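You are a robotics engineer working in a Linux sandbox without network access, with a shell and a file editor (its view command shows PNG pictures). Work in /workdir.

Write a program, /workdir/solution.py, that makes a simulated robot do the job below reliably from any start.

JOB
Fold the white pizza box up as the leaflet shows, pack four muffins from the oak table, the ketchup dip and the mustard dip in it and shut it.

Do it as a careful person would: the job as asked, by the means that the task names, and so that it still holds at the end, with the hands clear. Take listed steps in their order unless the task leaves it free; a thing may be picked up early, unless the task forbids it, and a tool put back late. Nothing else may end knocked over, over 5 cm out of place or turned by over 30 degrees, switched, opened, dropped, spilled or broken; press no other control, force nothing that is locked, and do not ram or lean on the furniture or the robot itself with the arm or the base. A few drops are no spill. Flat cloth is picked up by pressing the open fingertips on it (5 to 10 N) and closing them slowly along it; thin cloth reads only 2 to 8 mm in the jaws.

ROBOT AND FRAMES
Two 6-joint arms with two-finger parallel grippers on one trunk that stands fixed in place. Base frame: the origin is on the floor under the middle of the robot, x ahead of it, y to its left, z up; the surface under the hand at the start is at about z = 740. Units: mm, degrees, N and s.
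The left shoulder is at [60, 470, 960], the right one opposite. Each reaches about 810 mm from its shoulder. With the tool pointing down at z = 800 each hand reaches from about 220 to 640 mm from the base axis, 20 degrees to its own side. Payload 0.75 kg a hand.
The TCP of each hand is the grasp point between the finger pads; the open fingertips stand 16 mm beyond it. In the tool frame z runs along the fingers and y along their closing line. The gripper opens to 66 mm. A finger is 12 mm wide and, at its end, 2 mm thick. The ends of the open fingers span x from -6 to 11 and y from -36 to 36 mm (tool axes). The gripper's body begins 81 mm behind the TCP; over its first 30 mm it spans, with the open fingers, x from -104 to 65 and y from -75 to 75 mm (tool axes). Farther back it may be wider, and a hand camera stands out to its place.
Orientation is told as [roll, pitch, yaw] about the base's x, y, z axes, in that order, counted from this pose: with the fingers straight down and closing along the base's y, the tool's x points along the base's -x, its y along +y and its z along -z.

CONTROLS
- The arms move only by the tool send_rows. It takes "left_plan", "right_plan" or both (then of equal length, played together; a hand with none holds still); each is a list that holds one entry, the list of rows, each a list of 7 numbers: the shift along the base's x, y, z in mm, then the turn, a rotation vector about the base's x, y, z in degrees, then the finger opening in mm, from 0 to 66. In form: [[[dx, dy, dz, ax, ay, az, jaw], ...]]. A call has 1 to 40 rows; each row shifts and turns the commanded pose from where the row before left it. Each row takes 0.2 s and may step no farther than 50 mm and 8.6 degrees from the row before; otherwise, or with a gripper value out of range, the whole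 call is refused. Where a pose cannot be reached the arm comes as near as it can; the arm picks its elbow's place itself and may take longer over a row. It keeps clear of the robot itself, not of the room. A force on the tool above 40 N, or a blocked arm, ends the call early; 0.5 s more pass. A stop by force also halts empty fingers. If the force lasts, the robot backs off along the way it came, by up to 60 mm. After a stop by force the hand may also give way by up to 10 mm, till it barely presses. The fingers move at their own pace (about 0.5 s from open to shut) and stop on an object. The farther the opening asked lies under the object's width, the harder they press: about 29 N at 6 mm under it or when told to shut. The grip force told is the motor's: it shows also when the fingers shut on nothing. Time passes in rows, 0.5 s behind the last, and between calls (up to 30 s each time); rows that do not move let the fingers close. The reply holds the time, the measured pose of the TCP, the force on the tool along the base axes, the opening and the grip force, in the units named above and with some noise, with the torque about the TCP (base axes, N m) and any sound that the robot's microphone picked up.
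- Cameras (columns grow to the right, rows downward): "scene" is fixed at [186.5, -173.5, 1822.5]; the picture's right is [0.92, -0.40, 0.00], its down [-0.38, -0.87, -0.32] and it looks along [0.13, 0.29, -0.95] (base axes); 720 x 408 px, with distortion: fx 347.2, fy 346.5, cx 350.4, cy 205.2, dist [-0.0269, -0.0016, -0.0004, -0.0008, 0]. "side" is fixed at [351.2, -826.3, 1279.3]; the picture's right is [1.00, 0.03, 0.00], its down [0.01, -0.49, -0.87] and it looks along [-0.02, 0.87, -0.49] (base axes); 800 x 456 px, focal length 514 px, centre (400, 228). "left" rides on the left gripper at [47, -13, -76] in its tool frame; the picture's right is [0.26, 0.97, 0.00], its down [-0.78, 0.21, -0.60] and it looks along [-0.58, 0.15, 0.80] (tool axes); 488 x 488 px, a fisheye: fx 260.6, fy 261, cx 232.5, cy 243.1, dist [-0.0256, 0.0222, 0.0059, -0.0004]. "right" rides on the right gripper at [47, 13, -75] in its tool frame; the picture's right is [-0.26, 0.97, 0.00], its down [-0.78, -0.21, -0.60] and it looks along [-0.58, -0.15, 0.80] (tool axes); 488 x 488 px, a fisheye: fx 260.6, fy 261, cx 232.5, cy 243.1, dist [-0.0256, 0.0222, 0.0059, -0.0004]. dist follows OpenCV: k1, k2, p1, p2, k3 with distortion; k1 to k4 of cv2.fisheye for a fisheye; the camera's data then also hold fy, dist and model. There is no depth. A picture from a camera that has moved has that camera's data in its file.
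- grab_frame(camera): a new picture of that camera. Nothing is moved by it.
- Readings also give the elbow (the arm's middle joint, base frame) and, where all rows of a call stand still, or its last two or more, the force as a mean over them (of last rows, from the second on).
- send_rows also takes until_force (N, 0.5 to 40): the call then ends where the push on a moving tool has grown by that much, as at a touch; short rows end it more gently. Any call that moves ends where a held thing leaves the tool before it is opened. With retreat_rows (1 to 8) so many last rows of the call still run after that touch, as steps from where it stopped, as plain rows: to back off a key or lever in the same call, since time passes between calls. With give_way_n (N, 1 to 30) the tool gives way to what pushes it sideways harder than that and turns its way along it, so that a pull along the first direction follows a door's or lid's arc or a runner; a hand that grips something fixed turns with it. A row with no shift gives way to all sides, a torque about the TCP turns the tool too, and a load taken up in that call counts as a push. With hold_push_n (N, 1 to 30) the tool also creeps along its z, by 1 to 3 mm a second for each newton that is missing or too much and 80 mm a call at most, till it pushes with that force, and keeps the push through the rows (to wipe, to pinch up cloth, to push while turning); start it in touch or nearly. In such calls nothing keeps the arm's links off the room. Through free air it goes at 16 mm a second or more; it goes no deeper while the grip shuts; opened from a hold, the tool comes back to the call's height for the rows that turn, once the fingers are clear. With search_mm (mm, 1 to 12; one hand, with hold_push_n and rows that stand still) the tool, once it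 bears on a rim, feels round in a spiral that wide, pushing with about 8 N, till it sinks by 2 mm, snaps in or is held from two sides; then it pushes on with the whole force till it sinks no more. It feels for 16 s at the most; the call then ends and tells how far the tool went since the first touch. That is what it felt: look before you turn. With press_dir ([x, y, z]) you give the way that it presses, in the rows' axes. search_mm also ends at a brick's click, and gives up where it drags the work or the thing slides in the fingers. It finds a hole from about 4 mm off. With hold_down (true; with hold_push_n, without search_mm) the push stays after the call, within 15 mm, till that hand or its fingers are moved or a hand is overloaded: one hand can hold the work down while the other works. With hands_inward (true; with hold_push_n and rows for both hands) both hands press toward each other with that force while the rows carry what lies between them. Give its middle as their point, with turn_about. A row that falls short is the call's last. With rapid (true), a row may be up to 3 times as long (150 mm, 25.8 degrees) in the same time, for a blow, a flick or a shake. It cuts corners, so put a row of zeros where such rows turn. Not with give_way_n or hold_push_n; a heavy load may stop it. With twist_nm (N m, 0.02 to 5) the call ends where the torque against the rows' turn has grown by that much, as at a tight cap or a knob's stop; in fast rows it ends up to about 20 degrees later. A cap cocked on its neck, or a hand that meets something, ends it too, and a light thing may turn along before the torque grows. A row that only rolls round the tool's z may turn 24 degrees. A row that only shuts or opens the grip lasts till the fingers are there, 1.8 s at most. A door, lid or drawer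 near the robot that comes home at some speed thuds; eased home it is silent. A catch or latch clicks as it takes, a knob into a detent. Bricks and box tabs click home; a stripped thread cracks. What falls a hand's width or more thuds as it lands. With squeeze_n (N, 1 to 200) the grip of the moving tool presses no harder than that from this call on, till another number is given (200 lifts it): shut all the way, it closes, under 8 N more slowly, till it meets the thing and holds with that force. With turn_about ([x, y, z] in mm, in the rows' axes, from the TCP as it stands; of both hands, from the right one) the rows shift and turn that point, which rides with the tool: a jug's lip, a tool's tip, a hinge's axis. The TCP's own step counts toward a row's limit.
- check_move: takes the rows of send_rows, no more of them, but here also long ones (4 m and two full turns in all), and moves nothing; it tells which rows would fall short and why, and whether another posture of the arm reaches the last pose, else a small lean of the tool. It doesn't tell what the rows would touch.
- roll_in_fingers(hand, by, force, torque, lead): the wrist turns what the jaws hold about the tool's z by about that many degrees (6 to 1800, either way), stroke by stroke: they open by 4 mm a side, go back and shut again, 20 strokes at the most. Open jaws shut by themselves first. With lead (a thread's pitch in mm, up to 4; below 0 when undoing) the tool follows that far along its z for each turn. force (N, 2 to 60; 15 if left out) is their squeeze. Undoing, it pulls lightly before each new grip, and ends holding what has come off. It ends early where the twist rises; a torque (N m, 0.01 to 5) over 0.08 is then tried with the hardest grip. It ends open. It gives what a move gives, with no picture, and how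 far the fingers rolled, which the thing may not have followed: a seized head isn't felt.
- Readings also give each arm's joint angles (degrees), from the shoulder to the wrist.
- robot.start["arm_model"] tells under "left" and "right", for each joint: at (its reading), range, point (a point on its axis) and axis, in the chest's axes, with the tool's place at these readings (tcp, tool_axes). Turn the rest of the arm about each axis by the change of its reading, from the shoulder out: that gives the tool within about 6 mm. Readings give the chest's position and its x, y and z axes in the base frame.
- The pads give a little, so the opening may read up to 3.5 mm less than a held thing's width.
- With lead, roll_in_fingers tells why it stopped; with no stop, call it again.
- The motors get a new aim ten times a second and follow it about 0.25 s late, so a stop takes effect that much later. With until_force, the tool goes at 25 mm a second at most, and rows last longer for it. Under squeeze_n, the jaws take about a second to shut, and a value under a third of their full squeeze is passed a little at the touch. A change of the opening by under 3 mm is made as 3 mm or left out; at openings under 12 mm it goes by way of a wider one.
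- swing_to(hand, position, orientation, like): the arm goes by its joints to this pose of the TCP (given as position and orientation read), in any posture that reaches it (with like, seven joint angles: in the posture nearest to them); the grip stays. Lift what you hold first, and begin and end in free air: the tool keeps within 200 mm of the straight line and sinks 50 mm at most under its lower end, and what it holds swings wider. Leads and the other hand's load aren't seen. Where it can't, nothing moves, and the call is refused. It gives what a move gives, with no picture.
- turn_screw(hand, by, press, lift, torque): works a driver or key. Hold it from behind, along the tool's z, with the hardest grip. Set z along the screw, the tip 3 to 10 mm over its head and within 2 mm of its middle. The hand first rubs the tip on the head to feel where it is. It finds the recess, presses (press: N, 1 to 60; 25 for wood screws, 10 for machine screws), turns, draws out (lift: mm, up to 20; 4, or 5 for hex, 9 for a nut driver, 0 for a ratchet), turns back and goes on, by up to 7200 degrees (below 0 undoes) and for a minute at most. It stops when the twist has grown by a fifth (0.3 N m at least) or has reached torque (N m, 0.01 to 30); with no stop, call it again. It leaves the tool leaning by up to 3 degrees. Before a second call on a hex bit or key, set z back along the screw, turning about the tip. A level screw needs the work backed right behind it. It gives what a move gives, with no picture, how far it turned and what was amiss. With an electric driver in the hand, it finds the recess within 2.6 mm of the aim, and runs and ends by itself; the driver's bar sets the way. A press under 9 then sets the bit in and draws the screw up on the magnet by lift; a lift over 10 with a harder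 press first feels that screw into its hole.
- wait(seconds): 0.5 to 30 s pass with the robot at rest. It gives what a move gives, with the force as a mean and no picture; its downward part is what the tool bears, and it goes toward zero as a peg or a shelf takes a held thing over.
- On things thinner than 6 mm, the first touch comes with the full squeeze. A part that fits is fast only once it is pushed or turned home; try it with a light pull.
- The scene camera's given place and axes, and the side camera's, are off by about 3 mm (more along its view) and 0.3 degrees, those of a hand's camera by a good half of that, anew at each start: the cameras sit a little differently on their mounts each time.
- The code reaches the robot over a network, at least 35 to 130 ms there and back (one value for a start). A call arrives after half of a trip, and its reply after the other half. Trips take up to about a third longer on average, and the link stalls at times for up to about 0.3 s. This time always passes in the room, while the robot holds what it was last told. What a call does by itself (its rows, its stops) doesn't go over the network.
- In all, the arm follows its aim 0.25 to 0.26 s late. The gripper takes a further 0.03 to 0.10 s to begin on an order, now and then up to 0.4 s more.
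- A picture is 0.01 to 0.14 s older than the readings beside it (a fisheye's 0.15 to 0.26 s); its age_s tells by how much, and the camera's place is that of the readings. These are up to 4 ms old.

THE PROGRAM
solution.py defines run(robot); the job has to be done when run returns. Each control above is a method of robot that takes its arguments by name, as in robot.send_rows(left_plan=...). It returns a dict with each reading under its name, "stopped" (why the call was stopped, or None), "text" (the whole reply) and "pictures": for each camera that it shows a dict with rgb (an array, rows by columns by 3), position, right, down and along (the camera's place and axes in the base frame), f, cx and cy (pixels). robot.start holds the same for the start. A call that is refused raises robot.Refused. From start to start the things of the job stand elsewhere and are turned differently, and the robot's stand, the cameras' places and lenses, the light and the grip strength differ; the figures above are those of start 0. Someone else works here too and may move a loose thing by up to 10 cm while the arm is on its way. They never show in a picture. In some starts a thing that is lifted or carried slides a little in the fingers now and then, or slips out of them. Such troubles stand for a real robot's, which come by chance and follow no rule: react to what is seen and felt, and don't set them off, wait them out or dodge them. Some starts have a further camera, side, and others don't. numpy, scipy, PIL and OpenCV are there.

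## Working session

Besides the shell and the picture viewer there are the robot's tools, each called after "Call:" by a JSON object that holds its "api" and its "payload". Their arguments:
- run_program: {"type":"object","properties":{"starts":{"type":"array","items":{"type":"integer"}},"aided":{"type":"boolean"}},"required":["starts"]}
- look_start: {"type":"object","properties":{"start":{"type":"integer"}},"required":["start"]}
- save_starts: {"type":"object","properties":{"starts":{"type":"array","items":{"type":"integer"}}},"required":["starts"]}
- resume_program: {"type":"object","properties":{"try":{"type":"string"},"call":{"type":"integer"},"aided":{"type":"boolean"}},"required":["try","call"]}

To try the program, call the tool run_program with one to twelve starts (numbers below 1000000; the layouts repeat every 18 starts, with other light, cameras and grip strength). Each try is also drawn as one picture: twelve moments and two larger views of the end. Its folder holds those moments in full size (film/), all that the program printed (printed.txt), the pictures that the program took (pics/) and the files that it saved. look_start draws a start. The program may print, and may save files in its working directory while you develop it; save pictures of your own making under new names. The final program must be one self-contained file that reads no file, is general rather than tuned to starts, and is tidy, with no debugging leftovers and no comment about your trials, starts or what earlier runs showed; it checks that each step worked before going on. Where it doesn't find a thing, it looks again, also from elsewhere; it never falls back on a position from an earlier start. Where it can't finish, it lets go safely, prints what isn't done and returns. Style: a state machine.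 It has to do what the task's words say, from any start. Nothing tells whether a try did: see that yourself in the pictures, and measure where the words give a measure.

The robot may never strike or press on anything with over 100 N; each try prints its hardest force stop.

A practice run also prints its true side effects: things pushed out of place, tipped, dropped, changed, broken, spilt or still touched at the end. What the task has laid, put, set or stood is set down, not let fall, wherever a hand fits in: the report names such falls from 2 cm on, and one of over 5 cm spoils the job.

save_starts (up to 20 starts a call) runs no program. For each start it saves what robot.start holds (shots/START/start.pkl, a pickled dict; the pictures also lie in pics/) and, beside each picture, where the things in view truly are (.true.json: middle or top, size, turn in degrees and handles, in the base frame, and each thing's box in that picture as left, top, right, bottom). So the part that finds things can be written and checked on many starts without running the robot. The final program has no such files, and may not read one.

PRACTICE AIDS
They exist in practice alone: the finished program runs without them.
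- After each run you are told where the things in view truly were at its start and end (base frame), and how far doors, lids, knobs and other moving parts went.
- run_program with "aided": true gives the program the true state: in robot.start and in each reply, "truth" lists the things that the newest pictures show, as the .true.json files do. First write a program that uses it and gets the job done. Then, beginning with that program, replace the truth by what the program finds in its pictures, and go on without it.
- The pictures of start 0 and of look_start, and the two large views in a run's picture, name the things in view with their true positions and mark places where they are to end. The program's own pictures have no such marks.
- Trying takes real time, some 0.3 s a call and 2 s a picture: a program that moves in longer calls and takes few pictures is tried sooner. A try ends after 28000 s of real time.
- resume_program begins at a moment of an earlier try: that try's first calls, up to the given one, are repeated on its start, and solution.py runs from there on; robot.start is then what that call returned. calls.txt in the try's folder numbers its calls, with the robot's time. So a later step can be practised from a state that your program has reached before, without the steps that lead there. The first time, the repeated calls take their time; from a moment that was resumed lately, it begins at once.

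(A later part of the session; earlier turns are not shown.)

Call:
{"api": "run_program", "payload": {"starts": [601158,685453,870836,434769,152026,126305,437220,192367,221888,479739,161788,947381]}}

```text
start 601158: the program ran to its end; ended at 1054 s after 477 calls; force stops 0; side effects: none; picture: runs/093_start601158/film.png
truly, at the start (base frame, mm): white pizza box middle [385.0, 121.0, 741.0], turned -164.0 degrees; muffin middle [571.0, 278.0, 756.0], turned 50.0 degrees; white pizza box inside top [385.0, 119.0, 743.0], turned -164.0 degrees; muffin middle [573.0, 392.0, 756.0], turned 145.0 degrees; muffin middle [393.0, 402.0, 756.0], turned 9.0 degrees; muffin middle [299.0, 394.0, 756.0], turned -26.0 degrees; ketchup dip middle [334.0, -292.0, 755.0], turned -6.0 degrees; mustard dip middle [317.0, -419.0, 755.0], turned 23.0 degrees; white pizza box wall top middle [341.0, 272.0, 741.0], turned to -0.0 degrees (shut 90.0, open 0.0); white pizza box inner wall middle [333.0, 302.0, 741.0], turned to -0.0 degrees (shut 90.0, open 0.0); white pizza box front wall middle [350.0, 241.0, 741.0], turned to -0.0 degrees (shut 90.0, open 0.0); white pizza box left front ear middle [466.0, 272.0, 741.0], turned to -0.0 degrees (shut 90.0, open 0.0); white pizza box right front ear middle [236.0, 205.0, 741.0], turned to -0.0 degrees (shut 90.0, open 0.0); white pizza box left side middle [500.0, 154.0, 741.0], turned to 0.0 degrees (shut 90.0, open 0.0); white pizza box right back ear middle [304.0, -30.0, 741.0], turned to 0.0 degrees (shut 90.0, open 0.0); white pizza box right side middle [270.0, 87.0, 741.0], turned to 0.0 degrees (shut 90.0, open 0.0)
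truly, at the end (base frame, mm): white pizza box middle [377.0, 23.0, 741.0], turned -177.0 degrees; muffin middle [431.0, 61.0, 759.0], turned 75.0 degrees; white pizza box inside top [378.0, 21.0, 743.0], turned -177.0 degrees; muffin middle [377.0, 59.0, 759.0], turned 157.0 degrees; muffin middle [327.0, -11.0, 759.0], turned 24.0 degrees; muffin middle [320.0, 55.0, 759.0], turned -5.0 degrees; ketchup dip middle [433.0, -7.0, 758.0], turned -35.0 degrees; mustard dip middle [379.0, -10.0, 758.0], turned 14.0 degrees; spindle middle [525.0, -830.0, 824.0], turned -90.0 degrees; spindle holder middle [525.0, -830.0, 754.0], turned -90.0 degrees
truly, parts that move: white pizza box wall top turns from 90 (shut) to 0 (open) degrees: -0 at the start, -0 to 95.7 on the way, 87.7 at the end; white pizza box inner wall turns from 90 (shut) to 0 (open) degrees: -0 at the start, -0 to 109.8 on the way, 91.6 at the end; white pizza box front wall turns from 90 (shut) to 0 (open) degrees: -0 at the start, -0.1 to 90.4 on the way, 89.5 at the end; white pizza box left front ear turns from 90 (shut) to 0 (open) degrees: -0 at the start, -27.9 to 148.1 on the way, 89.6 at the end; white pizza box right front ear turns from 90 (shut) to 0 (open) degrees: -0 at the start, -13.3 to 148.7 on the way, 89.6 at the end; white pizza box left side turns from 90 (shut) to 0 (open) degrees: 0 at the start, 0 to 146.8 on the way, 89.5 at the end; white pizza box right back ear turns from 90 (shut) to 0 (open) degrees: 0 at the start, -28.1 to 149.1 on the way, 89.5 at the end; white pizza box right side turns from 90 (shut) to 0 (open) degrees: 0 at the start, 0 to 147 on the way, 89.5 at the end
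The box is folded, packed and shut.

start 685453: the program ran to its end; ended at 973 s after 437 calls; force stops 0; side effects: none; picture: runs/093_start685453/film.png
truly, at the start (base frame, mm): white pizza box middle [332.0, 71.0, 741.0], turned 159.0 degrees; muffin middle [538.0, 335.0, 756.0], turned 98.0 degrees; white pizza box inside top [332.0, 69.0, 743.0], turned 159.0 degrees; muffin middle [426.0, 337.0, 756.0], turned 51.0 degrees; muffin middle [331.0, 352.0, 756.0], turned -3.0 degrees; muffin middle [257.0, 330.0, 756.0], turned -13.0 degrees; ketchup dip middle [346.0, -394.0, 755.0], turned 49.0 degrees; mustard dip middle [468.0, -444.0, 755.0], turned 124.0 degrees; white pizza box left back ear middle [402.0, -86.0, 741.0], turned to 0.0 degrees (shut 90.0, open 0.0); white pizza box back wall middle [288.0, -46.0, 741.0], turned to -0.0 degrees (shut 90.0, open 0.0); white pizza box left lid wing middle [347.0, -201.0, 741.0], turned to 0.0 degrees (shut 90.0, open 0.0); white pizza box lid middle [246.0, -159.0, 741.0], turned to 0.0 degrees (shut 90.0, open 0.0); white pizza box inner wall middle [399.0, 248.0, 741.0], turned to -0.0 degrees (shut 90.0, open 0.0); white pizza box left side middle [445.0, 29.0, 741.0], turned to 0.0 degrees (shut 90.0, open 0.0); white pizza box wall top middle [387.0, 218.0, 741.0], turned to -0.0 degrees (shut 90.0, open 0.0); white pizza box front wall middle [376.0, 188.0, 741.0], turned to -0.0 degrees (shut 90.0, open 0.0)
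truly, at the end (base frame, mm): white pizza box middle [382.0, 23.0, 741.0], turned -177.0 degrees; muffin middle [435.0, 61.0, 759.0], turned 117.0 degrees; white pizza box inside top [382.0, 21.0, 743.0], turned -177.0 degrees; muffin middle [380.0, 59.0, 759.0], turned 75.0 degrees; muffin middle [330.0, -12.0, 759.0], turned 24.0 degrees; muffin middle [328.0, 54.0, 759.0], turned 26.0 degrees; ketchup dip middle [383.0, -10.0, 758.0], turned 33.0 degrees; mustard dip middle [436.0, -8.0, 758.0], turned 123.0 degrees; spindle middle [475.0, -880.0, 824.0], turned -90.0 degrees
truly, parts that move: white pizza box left back ear turns from 90 (shut) to 0 (open) degrees: 0 at the start, -14.2 to 149.7 on the way, 89.5 at the end; white pizza box back wall turns from 90 (shut) to 0 (open) degrees: -0 at the start, -3.1 to 90.4 on the way, 87.9 at the end; white pizza box left lid wing turns from 90 (shut) to 0 (open) degrees: 0 at the start, 0 to 147.1 on the way, 88.2 at the end; white pizza box lid turns from 90 (shut) to 0 (open) degrees: 0 at the start, -3.4 to 93.3 on the way, 93.3 at the end; white pizza box inner wall turns from 90 (shut) to 0 (open) degrees: -0 at the start, -0 to 110 on the way, 89.9 at the end; white pizza box left side turns from 90 (shut) to 0 (open) degrees: 0 at the start, 0 to 147.5 on the way, 89.5 at the end; white pizza box wall top turns from 90 (shut) to 0 (open) degrees: -0 at the start, -0 to 96.8 on the way, 89.4 at the end; white pizza box front wall turns from 90 (shut) to 0 (open) degrees: -0 at the start, -0.1 to 90.4 on the way, 89.5 at the end
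The box is folded, packed and shut.

start 870836: the program ran to its end; ended at 1059 s after 493 calls; force stops 1, the hardest at 40 N; side effects: none; picture: runs/093_start870836/film.png
truly, at the start (base frame, mm): white pizza box middle [373.0, -10.0, 741.0], turned -168.0 degrees; muffin middle [585.0, 283.0, 756.0], turned 94.0 degrees; white pizza box inside top [374.0, -12.0, 743.0], turned -168.0 degrees; muffin middle [302.0, 253.0, 756.0], turned -33.0 degrees; muffin middle [389.0, 353.0, 756.0], turned 36.0 degrees; muffin middle [285.0, 335.0, 756.0], turned 7.0 degrees; ketchup dip middle [244.0, -380.0, 755.0], turned 104.0 degrees; mustard dip middle [349.0, -485.0, 755.0], turned -155.0 degrees; white pizza box back wall middle [401.0, -133.0, 741.0], turned to -0.0 degrees (shut 90.0, open 0.0); white pizza box right back ear middle [283.0, -156.0, 741.0], turned to 0.0 degrees (shut 90.0, open 0.0); white pizza box right side middle [256.0, -36.0, 741.0], turned to 0.0 degrees (shut 90.0, open 0.0); white pizza box inner wall middle [333.0, 174.0, 741.0], turned to -0.0 degrees (shut 90.0, open 0.0); white pizza box wall top middle [340.0, 143.0, 741.0], turned to -0.0 degrees (shut 90.0, open 0.0); white pizza box left front ear middle [464.0, 135.0, 741.0], turned to -0.0 degrees (shut 90.0, open 0.0); white pizza box front wall middle [346.0, 112.0, 741.0], turned to -0.0 degrees (shut 90.0, open 0.0); white pizza box lid middle [427.0, -250.0, 741.0], turned to 0.0 degrees (shut 90.0, open 0.0)
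truly, at the end (base frame, mm): white pizza box middle [383.0, 21.0, 741.0], turned -177.0 degrees; muffin middle [381.0, 58.0, 759.0], turned 2.0 degrees; white pizza box inside top [384.0, 20.0, 743.0], turned -177.0 degrees; muffin middle [437.0, 58.0, 759.0], turned 118.0 degrees; muffin middle [332.0, -13.0, 759.0], turned 60.0 degrees; muffin middle [327.0, 53.0, 759.0], turned 41.0 degrees; ketchup dip middle [385.0, -13.0, 758.0], turned 140.0 degrees; mustard dip middle [439.0, -10.0, 758.0], turned -149.0 degrees; spindle middle [475.0, -880.0, 824.0], turned -90.0 degrees; spindle holder middle [475.0, -880.0, 754.0], turned -90.0 degrees
truly, parts that move: white pizza box back wall turns from 90 (shut) to 0 (open) degrees: -0 at the start, -2.2 to 90.4 on the way, 87.8 at the end; white pizza box right back ear turns from 90 (shut) to 0 (open) degrees: 0 at the start, -27.9 to 149.2 on the way, 89.5 at the end; white pizza box right side turns from 90 (shut) to 0 (open) degrees: 0 at the start, 0 to 146.7 on the way, 89.5 at the end; white pizza box inner wall turns from 90 (shut) to 0 (open) degrees: -0 at the start, -0 to 109.8 on the way, 90.3 at the end; white pizza box wall top turns from 90 (shut) to 0 (open) degrees: -0 at the start, -0 to 96.8 on the way, 89 at the end; white pizza box left front ear turns from 90 (shut) to 0 (open) degrees: -0 at the start, -32.7 to 148.4 on the way, 89.6 at the end; white pizza box front wall turns from 90 (shut) to 0 (open) degrees: -0 at the start, -0.1 to 90.4 on the way, 89.5 at the end; white pizza box lid turns from 90 (shut) to 0 (open) degrees: 0 at the start, -3.2 to 93.3 on the way, 93.3 at the end
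The box is folded, packed and shut.

start 434769: the program ran to its end; ended at 1024 s after 446 calls; force stops 0; side effects: none; picture: runs/093_start434769/film.png
truly, at the start (base frame, mm): white pizza box middle [422.0, -30.0, 741.0], turned -173.0 degrees; muffin middle [662.0, 255.0, 756.0], turned 113.0 degrees; white pizza box inside top [422.0, -31.0, 743.0], turned -173.0 degrees; muffin middle [457.0, 275.0, 756.0], turned 17.0 degrees; muffin middle [367.0, 313.0, 756.0], turned -43.0 degrees; muffin middle [585.0, 175.0, 756.0], turned 77.0 degrees; ketchup dip middle [619.0, -491.0, 755.0], turned -178.0 degrees; mustard dip middle [541.0, -443.0, 755.0], turned 104.0 degrees; white pizza box right back ear middle [317.0, -165.0, 741.0], turned to 0.0 degrees (shut 90.0, open 0.0); white pizza box right side middle [303.0, -44.0, 741.0], turned to 0.0 degrees (shut 90.0, open 0.0); white pizza box back wall middle [437.0, -154.0, 741.0], turned to -0.0 degrees (shut 90.0, open 0.0); white pizza box right lid wing middle [342.0, -290.0, 741.0], turned to 0.0 degrees (shut 90.0, open 0.0); white pizza box right front ear middle [289.0, 78.0, 741.0], turned to -0.0 degrees (shut 90.0, open 0.0); white pizza box lid middle [451.0, -273.0, 741.0], turned to 0.0 degrees (shut 90.0, open 0.0); white pizza box front wall middle [408.0, 95.0, 741.0], turned to -0.0 degrees (shut 90.0, open 0.0); white pizza box left back ear middle [556.0, -138.0, 741.0], turned to 0.0 degrees (shut 90.0, open 0.0)
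truly, at the end (base frame, mm): white pizza box middle [381.0, 30.0, 741.0], turned -177.0 degrees; muffin middle [381.0, 66.0, 759.0], turned 109.0 degrees; white pizza box inside top [381.0, 28.0, 743.0], turned -177.0 degrees; muffin middle [331.0, -6.0, 759.0], turned 47.0 degrees; muffin middle [433.0, 68.0, 759.0], turned 136.0 degrees; muffin middle [324.0, 66.0, 759.0], turned -11.0 degrees; ketchup dip middle [438.0, 0.0, 758.0], turned -171.0 degrees; mustard dip middle [382.0, -4.0, 758.0], turned 105.0 degrees
truly, parts that move: white pizza box right back ear turns from 90 (shut) to 0 (open) degrees: 0 at the start, -29.7 to 148.8 on the way, 89.5 at the end; white pizza box right side turns from 90 (shut) to 0 (open) degrees: 0 at the start, 0 to 147.4 on the way, 89.6 at the end; white pizza box back wall turns from 90 (shut) to 0 (open) degrees: -0 at the start, -2.9 to 90.4 on the way, 87.9 at the end; white pizza box right lid wing turns from 90 (shut) to 0 (open) degrees: 0 at the start, 0 to 146.9 on the way, 88.2 at the end; white pizza box right front ear turns from 90 (shut) to 0 (open) degrees: -0 at the start, -14.2 to 149 on the way, 89.6 at the end; white pizza box lid turns from 90 (shut) to 0 (open) degrees: 0 at the start, -4.3 to 93.9 on the way, 93.9 at the end; white pizza box front wall turns from 90 (shut) to 0 (open) degrees: -0 at the start, -0.1 to 90.5 on the way, 89.5 at the end; white pizza box left back ear turns from 90 (shut) to 0 (open) degrees: 0 at the start, -13.7 to 150.5 on the way, 89.5 at the end
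The box is folded, packed and shut.

start 152026: the program ran to its end; ended at 1020 s after 459 calls; force stops 0; side effects: none; picture: runs/093_start152026/film.png
truly, at the start (base frame, mm): white pizza box middle [460.0, 38.0, 741.0], turned 172.0 degrees; muffin middle [617.0, 272.0, 756.0], turned 129.0 degrees; white pizza box inside top [460.0, 37.0, 743.0], turned 172.0 degrees; muffin middle [265.0, 222.0, 756.0], turned -3.0 degrees; muffin middle [256.0, 363.0, 756.0], turned -19.0 degrees; muffin middle [419.0, 312.0, 756.0], turned 56.0 degrees; ketchup dip middle [356.0, -483.0, 755.0], turned -23.0 degrees; mustard dip middle [440.0, -423.0, 755.0], turned 85.0 degrees; white pizza box right back ear middle [324.0, -66.0, 741.0], turned to 0.0 degrees (shut 90.0, open 0.0); white pizza box right front ear middle [358.0, 177.0, 741.0], turned to -0.0 degrees (shut 90.0, open 0.0); white pizza box right side middle [341.0, 55.0, 741.0], turned to 0.0 degrees (shut 90.0, open 0.0); white pizza box right lid wing middle [316.0, -193.0, 741.0], turned to 0.0 degrees (shut 90.0, open 0.0); white pizza box front wall middle [478.0, 162.0, 741.0], turned to -0.0 degrees (shut 90.0, open 0.0); white pizza box wall top middle [482.0, 194.0, 741.0], turned to -0.0 degrees (shut 90.0, open 0.0); white pizza box inner wall middle [487.0, 225.0, 741.0], turned to -0.0 degrees (shut 90.0, open 0.0); white pizza box back wall middle [442.0, -86.0, 741.0], turned to -0.0 degrees (shut 90.0, open 0.0)
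truly, at the end (base frame, mm): white pizza box middle [378.0, 21.0, 741.0], turned -177.0 degrees; muffin middle [326.0, -15.0, 759.0], turned 52.0 degrees; white pizza box inside top [378.0, 20.0, 743.0], turned -177.0 degrees; muffin middle [434.0, 58.0, 759.0], turned 152.0 degrees; muffin middle [377.0, 56.0, 759.0], turned 84.0 degrees; muffin middle [324.0, 52.0, 759.0], turned 14.0 degrees; ketchup dip middle [379.0, -13.0, 758.0], turned -17.0 degrees; mustard dip middle [435.0, -10.0, 758.0], turned 82.0 degrees; spindle middle [475.0, -880.0, 824.0], turned -90.0 degrees
truly, parts that move: white pizza box right back ear turns from 90 (shut) to 0 (open) degrees: 0 at the start, -32.6 to 148.8 on the way, 89.5 at the end; white pizza box right front ear turns from 90 (shut) to 0 (open) degrees: -0 at the start, -16.5 to 149.1 on the way, 89.6 at the end; white pizza box right side turns from 90 (shut) to 0 (open) degrees: 0 at the start, 0 to 148 on the way, 89.6 at the end; white pizza box right lid wing turns from 90 (shut) to 0 (open) degrees: 0 at the start, 0 to 146.9 on the way, 88.2 at the end; white pizza box front wall turns from 90 (shut) to 0 (open) degrees: -0 at the start, -0.1 to 90.5 on the way, 89.5 at the end; white pizza box wall top turns from 90 (shut) to 0 (open) degrees: -0 at the start, -0 to 96.8 on the way, 91.3 at the end; white pizza box inner wall turns from 90 (shut) to 0 (open) degrees: -0 at the start, -0 to 109.4 on the way, 88 at the end; white pizza box back wall turns from 90 (shut) to 0 (open) degrees: -0 at the start, -1.5 to 90.4 on the way, 87.8 at the end
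The box is folded, packed and shut.

start 126305: the program ran to its end; ended at 994 s after 456 calls; force stops 1, the hardest at 40 N; side effects: none; picture: runs/093_start126305/film.png
truly, at the start (base frame, mm): white pizza box middle [457.0, 71.0, 741.0], turned -180.0 degrees; muffin middle [312.0, 313.0, 756.0], turned -53.0 degrees; white pizza box inside top [457.0, 69.0, 743.0], turned -180.0 degrees; muffin middle [704.0, 323.0, 756.0], turned 96.0 degrees; muffin middle [404.0, 383.0, 756.0], turned -13.0 degrees; muffin middle [494.0, 354.0, 756.0], turned 61.0 degrees; ketchup dip middle [364.0, -384.0, 755.0], turned 158.0 degrees; mustard dip middle [603.0, -382.0, 755.0], turned 103.0 degrees; white pizza box right back ear middle [338.0, -52.0, 741.0], turned to 0.0 degrees (shut 90.0, open 0.0); white pizza box right lid wing middle [349.0, -179.0, 741.0], turned to 0.0 degrees (shut 90.0, open 0.0); white pizza box inner wall middle [456.0, 259.0, 741.0], turned to -0.0 degrees (shut 90.0, open 0.0); white pizza box back wall middle [458.0, -54.0, 741.0], turned to -0.0 degrees (shut 90.0, open 0.0); white pizza box wall top middle [456.0, 228.0, 741.0], turned to -0.0 degrees (shut 90.0, open 0.0); white pizza box lid middle [458.0, -174.0, 741.0], turned to 0.0 degrees (shut 90.0, open 0.0); white pizza box right side middle [337.0, 70.0, 741.0], turned to 0.0 degrees (shut 90.0, open 0.0); white pizza box front wall middle [457.0, 196.0, 741.0], turned to -0.0 degrees (shut 90.0, open 0.0)
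truly, at the end (base frame, mm): white pizza box middle [382.0, 21.0, 741.0], turned -176.0 degrees; muffin middle [432.0, 60.0, 759.0], turned 113.0 degrees; white pizza box inside top [382.0, 19.0, 743.0], turned -176.0 degrees; muffin middle [379.0, 55.0, 759.0], turned 81.0 degrees; muffin middle [330.0, -16.0, 759.0], turned 5.0 degrees; muffin middle [325.0, 51.0, 759.0], turned -17.0 degrees; ketchup dip middle [384.0, -14.0, 758.0], turned 146.0 degrees; mustard dip middle [437.0, -12.0, 758.0], turned 97.0 degrees; spindle middle [525.0, -830.0, 824.0], turned -90.0 degrees; spindle holder middle [525.0, -830.0, 754.0], turned -90.0 degrees
truly, parts that move: white pizza box right back ear turns from 90 (shut) to 0 (open) degrees: 0 at the start, -31.1 to 149.1 on the way, 89.5 at the end; white pizza box right lid wing turns from 90 (shut) to 0 (open) degrees: 0 at the start, -0.1 to 146.8 on the way, 88.2 at the end; white pizza box inner wall turns from 90 (shut) to 0 (open) degrees: -0 at the start, -0 to 110.1 on the way, 89.2 at the end; white pizza box back wall turns from 90 (shut) to 0 (open) degrees: -0 at the start, -2.3 to 90.4 on the way, 87.8 at the end; white pizza box wall top turns from 90 (shut) to 0 (open) degrees: -0 at the start, -0 to 96.9 on the way, 90 at the end; white pizza box lid turns from 90 (shut) to 0 (open) degrees: 0 at the start, -3.4 to 93.5 on the way, 93.5 at the end; white pizza box right side turns from 90 (shut) to 0 (open) degrees: 0 at the start, 0 to 147.7 on the way, 89.7 at the end; white pizza box front wall turns from 90 (shut) to 0 (open) degrees: -0 at the start, -0.1 to 90.4 on the way, 89.5 at the end
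The box is folded, packed and shut.

start 437220: the program ran to its end; ended at 1102 s after 527 calls; force stops 1, the hardest at 40 N; side effects: none; picture: runs/093_start437220/film.png
truly, at the start (base frame, mm): white pizza box middle [354.0, 143.0, 741.0], turned 165.0 degrees; muffin middle [364.0, 443.0, 756.0], turned 12.0 degrees; white pizza box inside top [353.0, 141.0, 743.0], turned 165.0 degrees; muffin middle [558.0, 417.0, 756.0], turned 88.0 degrees; muffin middle [282.0, 470.0, 756.0], turned -60.0 degrees; muffin middle [441.0, 409.0, 756.0], turned 64.0 degrees; ketchup dip middle [370.0, -350.0, 755.0], turned 75.0 degrees; mustard dip middle [498.0, -168.0, 755.0], turned -37.0 degrees; white pizza box back wall middle [321.0, 22.0, 741.0], turned to -0.0 degrees (shut 90.0, open 0.0); white pizza box right back ear middle [206.0, 56.0, 741.0], turned to 0.0 degrees (shut 90.0, open 0.0); white pizza box lid middle [289.0, -94.0, 741.0], turned to 0.0 degrees (shut 90.0, open 0.0); white pizza box right lid wing middle [183.0, -69.0, 741.0], turned to 0.0 degrees (shut 90.0, open 0.0); white pizza box left back ear middle [437.0, -7.0, 741.0], turned to 0.0 degrees (shut 90.0, open 0.0); white pizza box right side middle [238.0, 174.0, 741.0], turned to 0.0 degrees (shut 90.0, open 0.0); white pizza box left lid wing middle [394.0, -127.0, 741.0], turned to 0.0 degrees (shut 90.0, open 0.0); white pizza box left side middle [470.0, 111.0, 741.0], turned to 0.0 degrees (shut 90.0, open 0.0)
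truly, at the end (base frame, mm): white pizza box middle [376.0, 24.0, 741.0], turned -177.0 degrees; muffin middle [431.0, 63.0, 759.0], turned 98.0 degrees; white pizza box inside top [377.0, 23.0, 743.0], turned -177.0 degrees; muffin middle [376.0, 61.0, 759.0], turned 77.0 degrees; muffin middle [324.0, -10.0, 759.0], turned 21.0 degrees; muffin middle [322.0, 58.0, 759.0], turned -56.0 degrees; ketchup dip middle [378.0, -11.0, 758.0], turned 56.0 degrees; mustard dip middle [431.0, -7.0, 758.0], turned -68.0 degrees; spindle middle [475.0, -780.0, 824.0], turned -90.0 degrees; spindle holder middle [475.0, -780.0, 754.0], turned -90.0 degrees; ring burr middle [445.0, -870.0, 753.0], turned -90.0 degrees; sleeve middle [585.0, -795.0, 778.0], turned -90.0 degrees
truly, parts that move: white pizza box back wall turns from 90 (shut) to 0 (open) degrees: -0 at the start, -2.9 to 90.4 on the way, 87.8 at the end; white pizza box right back ear turns from 90 (shut) to 0 (open) degrees: 0 at the start, -27.9 to 149.2 on the way, 89.5 at the end; white pizza box lid turns from 90 (shut) to 0 (open) degrees: 0 at the start, -3.6 to 93.3 on the way, 93.3 at the end; white pizza box right lid wing turns from 90 (shut) to 0 (open) degrees: 0 at the start, 0 to 147.2 on the way, 88.2 at the end; white pizza box left back ear turns from 90 (shut) to 0 (open) degrees: 0 at the start, -14.3 to 150 on the way, 89.5 at the end; white pizza box right side turns from 90 (shut) to 0 (open) degrees: 0 at the start, 0 to 147 on the way, 89.7 at the end; white pizza box left lid wing turns from 90 (shut) to 0 (open) degrees: 0 at the start, 0 to 147.2 on the way, 88.2 at the end; white pizza box left side turns from 90 (shut) to 0 (open) degrees: 0 at the start, 0 to 147.5 on the way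, 89.7 at the end
The box is folded, packed and shut.

start 192367: the program ran to its end; ended at 1038 s after 458 calls; force stops 1, the hardest at 40 N; side effects: none; picture: runs/093_start192367/film.png
truly, at the start (base frame, mm): white pizza box middle [326.0, -14.0, 741.0], turned 169.0 degrees; muffin middle [348.0, 310.0, 756.0], turned 7.0 degrees; white pizza box inside top [326.0, -15.0, 743.0], turned 169.0 degrees; muffin middle [493.0, 322.0, 756.0], turned 79.0 degrees; muffin middle [260.0, 289.0, 756.0], turned -43.0 degrees; muffin middle [420.0, 300.0, 756.0], turned 77.0 degrees; ketchup dip middle [595.0, -409.0, 755.0], turned -39.0 degrees; mustard dip middle [434.0, -567.0, 755.0], turned 48.0 degrees; white pizza box inner wall middle [363.0, 171.0, 741.0], turned to -0.0 degrees (shut 90.0, open 0.0); white pizza box wall top middle [357.0, 140.0, 741.0], turned to -0.0 degrees (shut 90.0, open 0.0); white pizza box left front ear middle [468.0, 83.0, 741.0], turned to -0.0 degrees (shut 90.0, open 0.0); white pizza box front wall middle [351.0, 109.0, 741.0], turned to -0.0 degrees (shut 90.0, open 0.0); white pizza box back wall middle [302.0, -137.0, 741.0], turned to -0.0 degrees (shut 90.0, open 0.0); white pizza box right back ear middle [185.0, -111.0, 741.0], turned to 0.0 degrees (shut 90.0, open 0.0); white pizza box right side middle [208.0, 10.0, 741.0], turned to -0.0 degrees (shut 90.0, open 0.0); white pizza box right front ear middle [233.0, 130.0, 741.0], turned to -0.0 degrees (shut 90.0, open 0.0)
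truly, at the end (base frame, mm): white pizza box middle [387.0, 21.0, 741.0], turned -177.0 degrees; muffin middle [440.0, 57.0, 759.0], turned 102.0 degrees; white pizza box inside top [387.0, 19.0, 743.0], turned -177.0 degrees; muffin middle [387.0, 56.0, 759.0], turned 106.0 degrees; muffin middle [336.0, -15.0, 759.0], turned 38.0 degrees; muffin middle [330.0, 51.0, 759.0], turned 3.0 degrees; ketchup dip middle [441.0, -11.0, 758.0], turned -43.0 degrees; mustard dip middle [386.0, -13.0, 758.0], turned 66.0 degrees
truly, parts that move: white pizza box inner wall turns from 90 (shut) to 0 (open) degrees: -0 at the start, -0 to 109.8 on the way, 87.5 at the end; white pizza box wall top turns from 90 (shut) to 0 (open) degrees: -0 at the start, -0 to 96.8 on the way, 91.8 at the end; white pizza box left front ear turns from 90 (shut) to 0 (open) degrees: -0 at the start, -27.9 to 148.7 on the way, 89.6 at the end; white pizza box front wall turns from 90 (shut) to 0 (open) degrees: -0 at the start, -0.1 to 90.5 on the way, 89.5 at the end; white pizza box back wall turns from 90 (shut) to 0 (open) degrees: -0 at the start, -3 to 90.4 on the way, 87.8 at the end; white pizza box right back ear turns from 90 (shut) to 0 (open) degrees: 0 at the start, -27.5 to 148.6 on the way, 89.5 at the end; white pizza box right side turns from 90 (shut) to 0 (open) degrees: -0 at the start, -0 to 146.2 on the way, 89.5 at the end; white pizza box right front ear turns from 90 (shut) to 0 (open) degrees: -0 at the start, -12.7 to 148.9 on the way, 89.6 at the end
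The box is folded, packed and shut.

start 221888: the program ran to its end; ended at 992 s after 446 calls; force stops 0; side effects: none; picture: runs/093_start221888/film.png
truly, at the start (base frame, mm): white pizza box middle [343.0, 114.0, 741.0], turned -145.0 degrees; muffin middle [529.0, 298.0, 756.0], turned 81.0 degrees; white pizza box inside top [344.0, 113.0, 743.0], turned -145.0 degrees; muffin middle [357.0, 425.0, 756.0], turned 19.0 degrees; muffin middle [276.0, 454.0, 756.0], turned -16.0 degrees; muffin middle [530.0, 465.0, 756.0], turned 105.0 degrees; ketchup dip middle [343.0, -387.0, 755.0], turned -171.0 degrees; mustard dip middle [521.0, -446.0, 755.0], turned -43.0 degrees; white pizza box right back ear middle [314.0, -55.0, 741.0], turned to 0.0 degrees (shut 90.0, open 0.0); white pizza box left front ear middle [371.0, 283.0, 741.0], turned to -0.0 degrees (shut 90.0, open 0.0); white pizza box front wall middle [271.0, 217.0, 741.0], turned to -0.0 degrees (shut 90.0, open 0.0); white pizza box wall top middle [253.0, 243.0, 741.0], turned to -0.0 degrees (shut 90.0, open 0.0); white pizza box right side middle [244.0, 46.0, 741.0], turned to 0.0 degrees (shut 90.0, open 0.0); white pizza box inner wall middle [235.0, 269.0, 741.0], turned to -0.0 degrees (shut 90.0, open 0.0); white pizza box left side middle [441.0, 183.0, 741.0], turned to 0.0 degrees (shut 90.0, open 0.0); white pizza box back wall middle [414.0, 11.0, 741.0], turned to -0.0 degrees (shut 90.0, open 0.0)
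truly, at the end (base frame, mm): white pizza box middle [382.0, 18.0, 741.0], turned -177.0 degrees; muffin middle [436.0, 57.0, 759.0], turned 105.0 degrees; white pizza box inside top [382.0, 17.0, 743.0], turned -177.0 degrees; muffin middle [383.0, 56.0, 759.0], turned 109.0 degrees; muffin middle [332.0, -16.0, 759.0], turned 32.0 degrees; muffin middle [328.0, 51.0, 759.0], turned -8.0 degrees; ketchup dip middle [384.0, -15.0, 758.0], turned 175.0 degrees; mustard dip middle [438.0, -10.0, 758.0], turned -43.0 degrees; spindle middle [475.0, -780.0, 824.0], turned -90.0 degrees; spindle holder middle [475.0, -780.0, 754.0], turned -90.0 degrees; ring burr middle [445.0, -870.0, 753.0], turned -90.0 degrees; sleeve middle [585.0, -795.0, 778.0], turned -90.0 degrees
truly, parts that move: white pizza box right back ear turns from 90 (shut) to 0 (open) degrees: 0 at the start, -27.9 to 149 on the way, 89.5 at the end; white pizza box left front ear turns from 90 (shut) to 0 (open) degrees: -0 at the start, -27.9 to 148.2 on the way, 89.6 at the end; white pizza box front wall turns from 90 (shut) to 0 (open) degrees: -0 at the start, -0.1 to 90.4 on the way, 89.5 at the end; white pizza box wall top turns from 90 (shut) to 0 (open) degrees: -0 at the start, -0 to 97 on the way, 89.1 at the end; white pizza box right side turns from 90 (shut) to 0 (open) degrees: 0 at the start, 0 to 146.6 on the way, 89.5 at the end; white pizza box inner wall turns from 90 (shut) to 0 (open) degrees: -0 at the start, -0 to 110.1 on the way, 90.2 at the end; white pizza box left side turns from 90 (shut) to 0 (open) degrees: 0 at the start, 0 to 146.5 on the way, 89.5 at the end; white pizza box back wall turns from 90 (shut) to 0 (open) degrees: -0 at the start, -2.9 to 90.4 on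 the way, 87.9 at the end
The box is folded, packed and shut.

start 479739: the program ran to its end; ended at 1031 s after 469 calls; force stops 0; side effects: none; picture: runs/093_start479739/film.png
truly, at the start (base frame, mm): white pizza box middle [397.0, -93.0, 741.0], turned 168.0 degrees; muffin middle [253.0, 158.0, 756.0], turned -21.0 degrees; white pizza box inside top [397.0, -94.0, 743.0], turned 168.0 degrees; muffin middle [251.0, 236.0, 756.0], turned -14.0 degrees; muffin middle [428.0, 232.0, 756.0], turned 82.0 degrees; muffin middle [563.0, 242.0, 756.0], turned 133.0 degrees; ketchup dip middle [576.0, -496.0, 755.0], turned 85.0 degrees; mustard dip middle [487.0, -502.0, 755.0], turned -18.0 degrees; white pizza box back wall middle [372.0, -215.0, 741.0], turned to -0.0 degrees (shut 90.0, open 0.0); white pizza box right back ear middle [255.0, -189.0, 741.0], turned to 0.0 degrees (shut 90.0, open 0.0); white pizza box lid middle [348.0, -333.0, 741.0], turned to 0.0 degrees (shut 90.0, open 0.0); white pizza box left back ear middle [490.0, -237.0, 741.0], turned to 0.0 degrees (shut 90.0, open 0.0); white pizza box right lid wing middle [240.0, -314.0, 741.0], turned to 0.0 degrees (shut 90.0, open 0.0); white pizza box right side middle [280.0, -68.0, 741.0], turned to 0.0 degrees (shut 90.0, open 0.0); white pizza box left lid wing middle [454.0, -359.0, 741.0], turned to 0.0 degrees (shut 90.0, open 0.0); white pizza box right front ear middle [305.0, 52.0, 741.0], turned to -0.0 degrees (shut 90.0, open 0.0)
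truly, at the end (base frame, mm): white pizza box middle [388.0, 22.0, 741.0], turned -177.0 degrees; muffin middle [334.0, 52.0, 759.0], turned -50.0 degrees; white pizza box inside top [388.0, 20.0, 743.0], turned -177.0 degrees; muffin middle [388.0, 57.0, 759.0], turned 119.0 degrees; muffin middle [442.0, 57.0, 759.0], turned 160.0 degrees; muffin middle [335.0, -13.0, 759.0], turned 130.0 degrees; ketchup dip middle [446.0, -10.0, 758.0], turned 90.0 degrees; mustard dip middle [392.0, -12.0, 758.0], turned -11.0 degrees
truly, parts that move: white pizza box back wall turns from 90 (shut) to 0 (open) degrees: -0 at the start, -2.9 to 90.4 on the way, 87.8 at the end; white pizza box right back ear turns from 90 (shut) to 0 (open) degrees: 0 at the start, -27.9 to 149 on the way, 89.5 at the end; white pizza box lid turns from 90 (shut) to 0 (open) degrees: 0 at the start, -3.5 to 93.4 on the way, 93.4 at the end; white pizza box left back ear turns from 90 (shut) to 0 (open) degrees: 0 at the start, -13 to 149.3 on the way, 89.5 at the end; white pizza box right lid wing turns from 90 (shut) to 0 (open) degrees: 0 at the start, -0.2 to 147 on the way, 88.2 at the end; white pizza box right side turns from 90 (shut) to 0 (open) degrees: 0 at the start, 0 to 146.6 on the way, 89.5 at the end; white pizza box left lid wing turns from 90 (shut) to 0 (open) degrees: 0 at the start, 0 to 147.4 on the way, 88.2 at the end; white pizza box right front ear turns from 90 (shut) to 0 (open) degrees: -0 at the start, -27.9 to 149.3 on the way, 89.6 at the end
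The box is folded, packed and shut.

start 161788: the program ran to its end; ended at 989 s after 433 calls; force stops 0; side effects: none; picture: runs/093_start161788/film.png
truly, at the start (base frame, mm): white pizza box middle [400.0, 115.0, 741.0], turned 175.0 degrees; muffin middle [606.0, 378.0, 756.0], turned 129.0 degrees; white pizza box inside top [400.0, 113.0, 743.0], turned 175.0 degrees; muffin middle [495.0, 370.0, 756.0], turned 60.0 degrees; muffin middle [330.0, 407.0, 756.0], turned -29.0 degrees; muffin middle [416.0, 418.0, 756.0], turned 14.0 degrees; ketchup dip middle [380.0, -469.0, 755.0], turned 65.0 degrees; mustard dip middle [643.0, -231.0, 755.0], turned -150.0 degrees; spindle middle [525.0, -830.0, 824.0], turned -90.0 degrees; white pizza box inner wall middle [417.0, 303.0, 741.0], turned to -0.0 degrees (shut 90.0, open 0.0); white pizza box wall top middle [414.0, 271.0, 741.0], turned to -0.0 degrees (shut 90.0, open 0.0); spindle holder middle [525.0, -830.0, 754.0], turned -90.0 degrees; white pizza box front wall middle [411.0, 240.0, 741.0], turned to -0.0 degrees (shut 90.0, open 0.0); white pizza box left front ear middle [530.0, 227.0, 741.0], turned to -0.0 degrees (shut 90.0, open 0.0); white pizza box right front ear middle [291.0, 247.0, 741.0], turned to -0.0 degrees (shut 90.0, open 0.0); ring burr middle [495.0, -920.0, 753.0], turned -90.0 degrees
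truly, at the end (base frame, mm): white pizza box middle [379.0, 28.0, 741.0], turned -177.0 degrees; muffin middle [431.0, 69.0, 759.0], turned 142.0 degrees; white pizza box inside top [379.0, 27.0, 743.0], turned -177.0 degrees; muffin middle [379.0, 64.0, 759.0], turned 76.0 degrees; muffin middle [328.0, -6.0, 759.0], turned 25.0 degrees; muffin middle [323.0, 64.0, 759.0], turned -12.0 degrees; ketchup dip middle [379.0, -6.0, 758.0], turned 67.0 degrees; mustard dip middle [435.0, -1.0, 758.0], turned -169.0 degrees; spindle middle [525.0, -830.0, 824.0], turned -90.0 degrees; spindle holder middle [525.0, -830.0, 754.0], turned -90.0 degrees
truly, parts that move: white pizza box inner wall turns from 90 (shut) to 0 (open) degrees: -0 at the start, -0 to 109.5 on the way, 90.3 at the end; white pizza box wall top turns from 90 (shut) to 0 (open) degrees: -0 at the start, -0 to 96.9 on the way, 89 at the end; white pizza box front wall turns from 90 (shut) to 0 (open) degrees: -0 at the start, -0.1 to 90.4 on the way, 89.5 at the end; white pizza box left front ear turns from 90 (shut) to 0 (open) degrees: -0 at the start, -28.2 to 148.2 on the way, 89.6 at the end; white pizza box right front ear turns from 90 (shut) to 0 (open) degrees: -0 at the start, -25.5 to 149.3 on the way, 89.6 at the end; white pizza box lid flap turns from 90 (shut) to 0 (open) degrees: 0 at the start, -29.3 to 125.1 on the way, 86.4 at the end; white pizza box right side turns from 90 (shut) to 0 (open) degrees: 0 at the start, 0 to 145.5 on the way, 89.5 at the end; white pizza box left side turns from 90 (shut) to 0 (open) degrees: 0 at the start, 0 to 147 on the way, 89.5 at the end
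The box is folded, packed and shut.

start 947381: the program ran to its end; ended at 1002 s after 456 calls; force stops 0; side effects: none; picture: runs/093_start947381/film.png
truly, at the start (base frame, mm): white pizza box middle [401.0, -60.0, 741.0], turned -178.0 degrees; muffin middle [404.0, 212.0, 756.0], turned 18.0 degrees; white pizza box inside top [401.0, -62.0, 743.0], turned -178.0 degrees; muffin middle [663.0, 143.0, 756.0], turned 95.0 degrees; muffin middle [322.0, 257.0, 756.0], turned -54.0 degrees; muffin middle [407.0, 297.0, 756.0], turned 29.0 degrees; ketchup dip middle [584.0, -420.0, 755.0], turned -91.0 degrees; mustard dip middle [389.0, -519.0, 755.0], turned -53.0 degrees; white pizza box back wall middle [406.0, -185.0, 741.0], turned to -0.0 degrees (shut 90.0, open 0.0); white pizza box right back ear middle [286.0, -188.0, 741.0], turned to 0.0 degrees (shut 90.0, open 0.0); white pizza box lid middle [411.0, -305.0, 741.0], turned to 0.0 degrees (shut 90.0, open 0.0); white pizza box right lid wing middle [302.0, -314.0, 741.0], turned to 0.0 degrees (shut 90.0, open 0.0); white pizza box inner wall middle [394.0, 128.0, 741.0], turned to -0.0 degrees (shut 90.0, open 0.0); white pizza box wall top middle [395.0, 97.0, 741.0], turned to -0.0 degrees (shut 90.0, open 0.0); white pizza box right front ear middle [276.0, 57.0, 741.0], turned to -0.0 degrees (shut 90.0, open 0.0); white pizza box front wall middle [396.0, 65.0, 741.0], turned to -0.0 degrees (shut 90.0, open 0.0)
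truly, at the end (base frame, mm): white pizza box middle [375.0, 25.0, 741.0], turned -176.0 degrees; muffin middle [373.0, 59.0, 759.0], turned 64.0 degrees; white pizza box inside top [375.0, 23.0, 743.0], turned -176.0 degrees; muffin middle [318.0, 56.0, 759.0], turned -10.0 degrees; muffin middle [424.0, 63.0, 759.0], turned 128.0 degrees; muffin middle [324.0, -10.0, 759.0], turned 60.0 degrees; ketchup dip middle [435.0, -7.0, 758.0], turned -93.0 degrees; mustard dip middle [375.0, -10.0, 758.0], turned -41.0 degrees
truly, parts that move: white pizza box back wall turns from 90 (shut) to 0 (open) degrees: -0 at the start, -1.8 to 90.4 on the way, 88 at the end; white pizza box right back ear turns from 90 (shut) to 0 (open) degrees: 0 at the start, -29.8 to 149.1 on the way, 89.5 at the end; white pizza box lid turns from 90 (shut) to 0 (open) degrees: 0 at the start, -3.6 to 93.3 on the way, 93.3 at the end; white pizza box right lid wing turns from 90 (shut) to 0 (open) degrees: 0 at the start, 0 to 147.2 on the way, 88.2 at the end; white pizza box inner wall turns from 90 (shut) to 0 (open) degrees: -0 at the start, -0 to 109.6 on the way, 90 at the end; white pizza box wall top turns from 90 (shut) to 0 (open) degrees: -0 at the start, -0 to 96.8 on the way, 89.3 at the end; white pizza box right front ear turns from 90 (shut) to 0 (open) degrees: -0 at the start, -14.8 to 149 on the way, 89.6 at the end; white pizza box front wall turns from 90 (shut) to 0 (open) degrees: -0 at the start, -0.1 to 90.4 on the way, 89.5 at the end
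The box is folded, packed and shut.
```

```bash
cd /workdir && cat > endviews.py <<'EOF'
import sys, glob, cv2, numpy as np, os
ims = []
for d in sorted(sum((glob.glob(f'runs/{r}*') for r in sys.argv[1:]), [])):
    f = sorted(glob.glob(d + '/pics/*_left.png'), key=lambda f: int(os.path.basename(f).split('_')[0]))[-1]
    im = cv2.resize(cv2.imread(f)[:330, 40:448], (306, 248), interpolation=cv2.INTER_AREA); cv2.putText(im, d.split('start')[-1], (3, 14), 0, 0.5, (255, 0, 0), 2); ims.append(im)
while len(ims) % 5: ims.append(np.zeros_like(ims[0]))
cv2.imwrite('tmp/m.png', np.vstack([np.hstack(ims[i:i + 5]) for i in range(0, len(ims), 5)]))
EOF
python3 endviews.py 092 093; for s in 870836 126305 437220 192367; do echo "# $s"; sed -n 30,135p runs/093_start$s/calls.txt | awk '{printf "%s", substr($4,1,2)=="se"?"r":substr($4,1,2)=="sw"?"S":substr($4,1,1)=="g"?"g":"w"} END{print ""}'; done; grep -h -B1 "STOP" runs/0[6-8]*/log.txt | cut -c1-170 | head -20
```

```text
# 870836
gSSgwwwwwwrSwgrrrrrrwgrrSrSwgggrrrrrSrSwgggrrrrrSrSwgggrrrrrSrSwgggrrrrrrrrrSSgSSgrSrSwgggrSrSwgggrrrrrrrr
# 126305
gSSgwwrSwgrrrrrrwgrrSrSwgggrrrrrrrrrSSgSSgrSrSwgggrrrrrSrSwgggrSrSwgggrrrrrrrrrwrrwgggrSrSwgggrrrrrrrrrwrr
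# 437220
gSSgwwrSwgrrrrrrwgrwrSwgrrrrrrwgrrSrSwgggrrrrrSrSwgggrrrrrSrSwgggrSrSwgggrrrrrrrrrrrrSSgSSgrSrSwgggrSrSwgg
# 192367
gSSgSgwrSrSwgggrrrrrSrSwgggrrrrrrrrrSSgSSgSgrSrSwgggrrrrrSrSwgggrSrSwgggrrrrrrrrrwrrwgggrSrSwgggrrrrrrrrrw
 >> 229 stops so far: 1, the hardest at 40 N
 STOP 229 stopped in row 6 (left hand): the force on the tool passed its limit at 40 N (the readings are from after the stop); the commanded pose is now the mea
--
 >> 251 stops so far: 2, the hardest at 40 N
 STOP 251 stopped in row 6 (left hand): the force on the tool passed its limit at 40 N (the readings are from after the stop); the commanded pose is now the mea
--
 >> 362 stops so far: 2, the hardest at 40 N
 STOP 362 stopped in row 20 (left hand): the held thing left the tool; the commanded pose is now the measured one
--
 >> 368 stops so far: 3, the hardest at 40 N
 STOP 368 stopped in row 4 (left hand): the force on the tool passed its limit at 40 N (the readings are from after the stop); the commanded pose is now the mea
--
 >> 388 stops so far: 4, the hardest at 47 N
 STOP 388 stopped in row 4 (left hand): the force on the tool passed its limit at 47 N (the readings are from after the stop); the commanded pose is now the mea
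--
 >> 408 stops so far: 5, the hardest at 48 N
 STOP 408 stopped in row 4 (left hand): the force on the tool passed its limit at 48 N (the readings are from after the stop); the commanded pose is now the mea
--
 >> 428 stops so far: 6, the hardest at 48 N
 STOP 428 stopped in row 4 (left hand): the force on the tool passed its limit at 48 N (the readings are from after the stop); the commanded pose is now the mea
```

View /workdir/tmp/m.png

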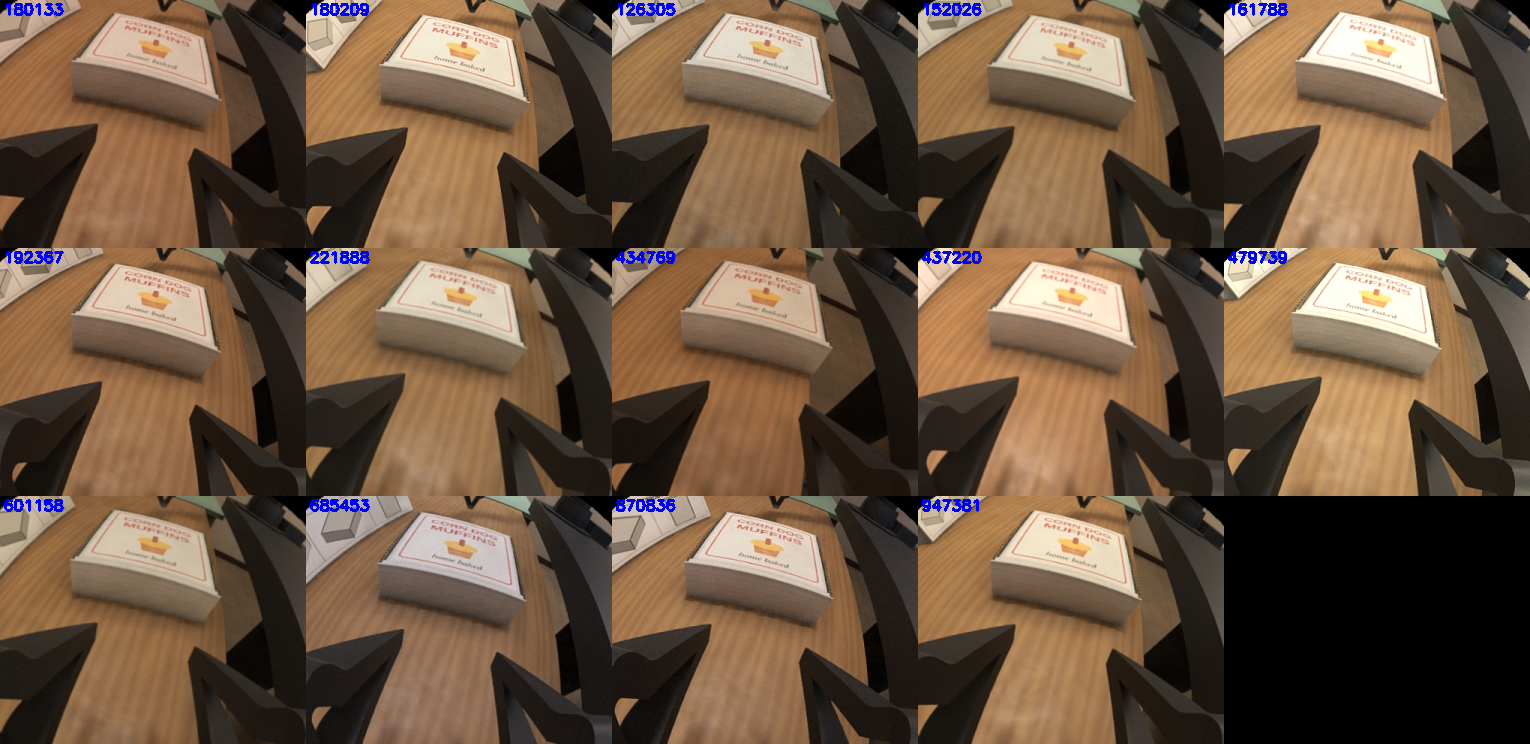

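```bash
cd /workdir && cmp solution.py tmp/final_092.py && echo same && wc solution.py && grep -n -i -E "truth|open\(|pickle|imwrite|\.save|debug|todo|start [0-9]|trial|earlier run|import " solution.py | head -40; python -m pyflakes solution.py 2>&1 | head; ls
```

```text
same
 1666 10201 79998 solution.py
8:import re
9:from collections import Counter
10:from contextlib import suppress
11:from enum import Enum
12:from typing import NamedTuple
14:import numpy as np
15:import cv2
16:from scipy.ndimage import map_coordinates
17:from scipy.spatial.transform import Rotation
508:    def scan(self, views, names, trials):
509:        """The box with that one of these trial angles at the first creases named which the pictures bear out best."""
510:        boxes = [Box(self.pose, {**self.angles, **dict(zip(names, np.atleast_1d(trial)))}) for trial in trials]
python3.13: No module named pyflakes
__pycache__
base.py
clr.py
ed.py
endviews.py
exp.py
fit1.py
fit2.py
fit3.py
fit4.py
fit5.py
fit6.py
fit7.py
fit8.py
fuzz.py
geo.py
kin.py
last.sh
lg.sh
lib2.py
mk.sh
mk2.sh
mock.py
mock2.py
mont.py
pics
plan.py
pm.sh
runs
shots
smoke.py
solution.py
src
src2
start0
t.py
t_blank.py
tmp
vw.py
```

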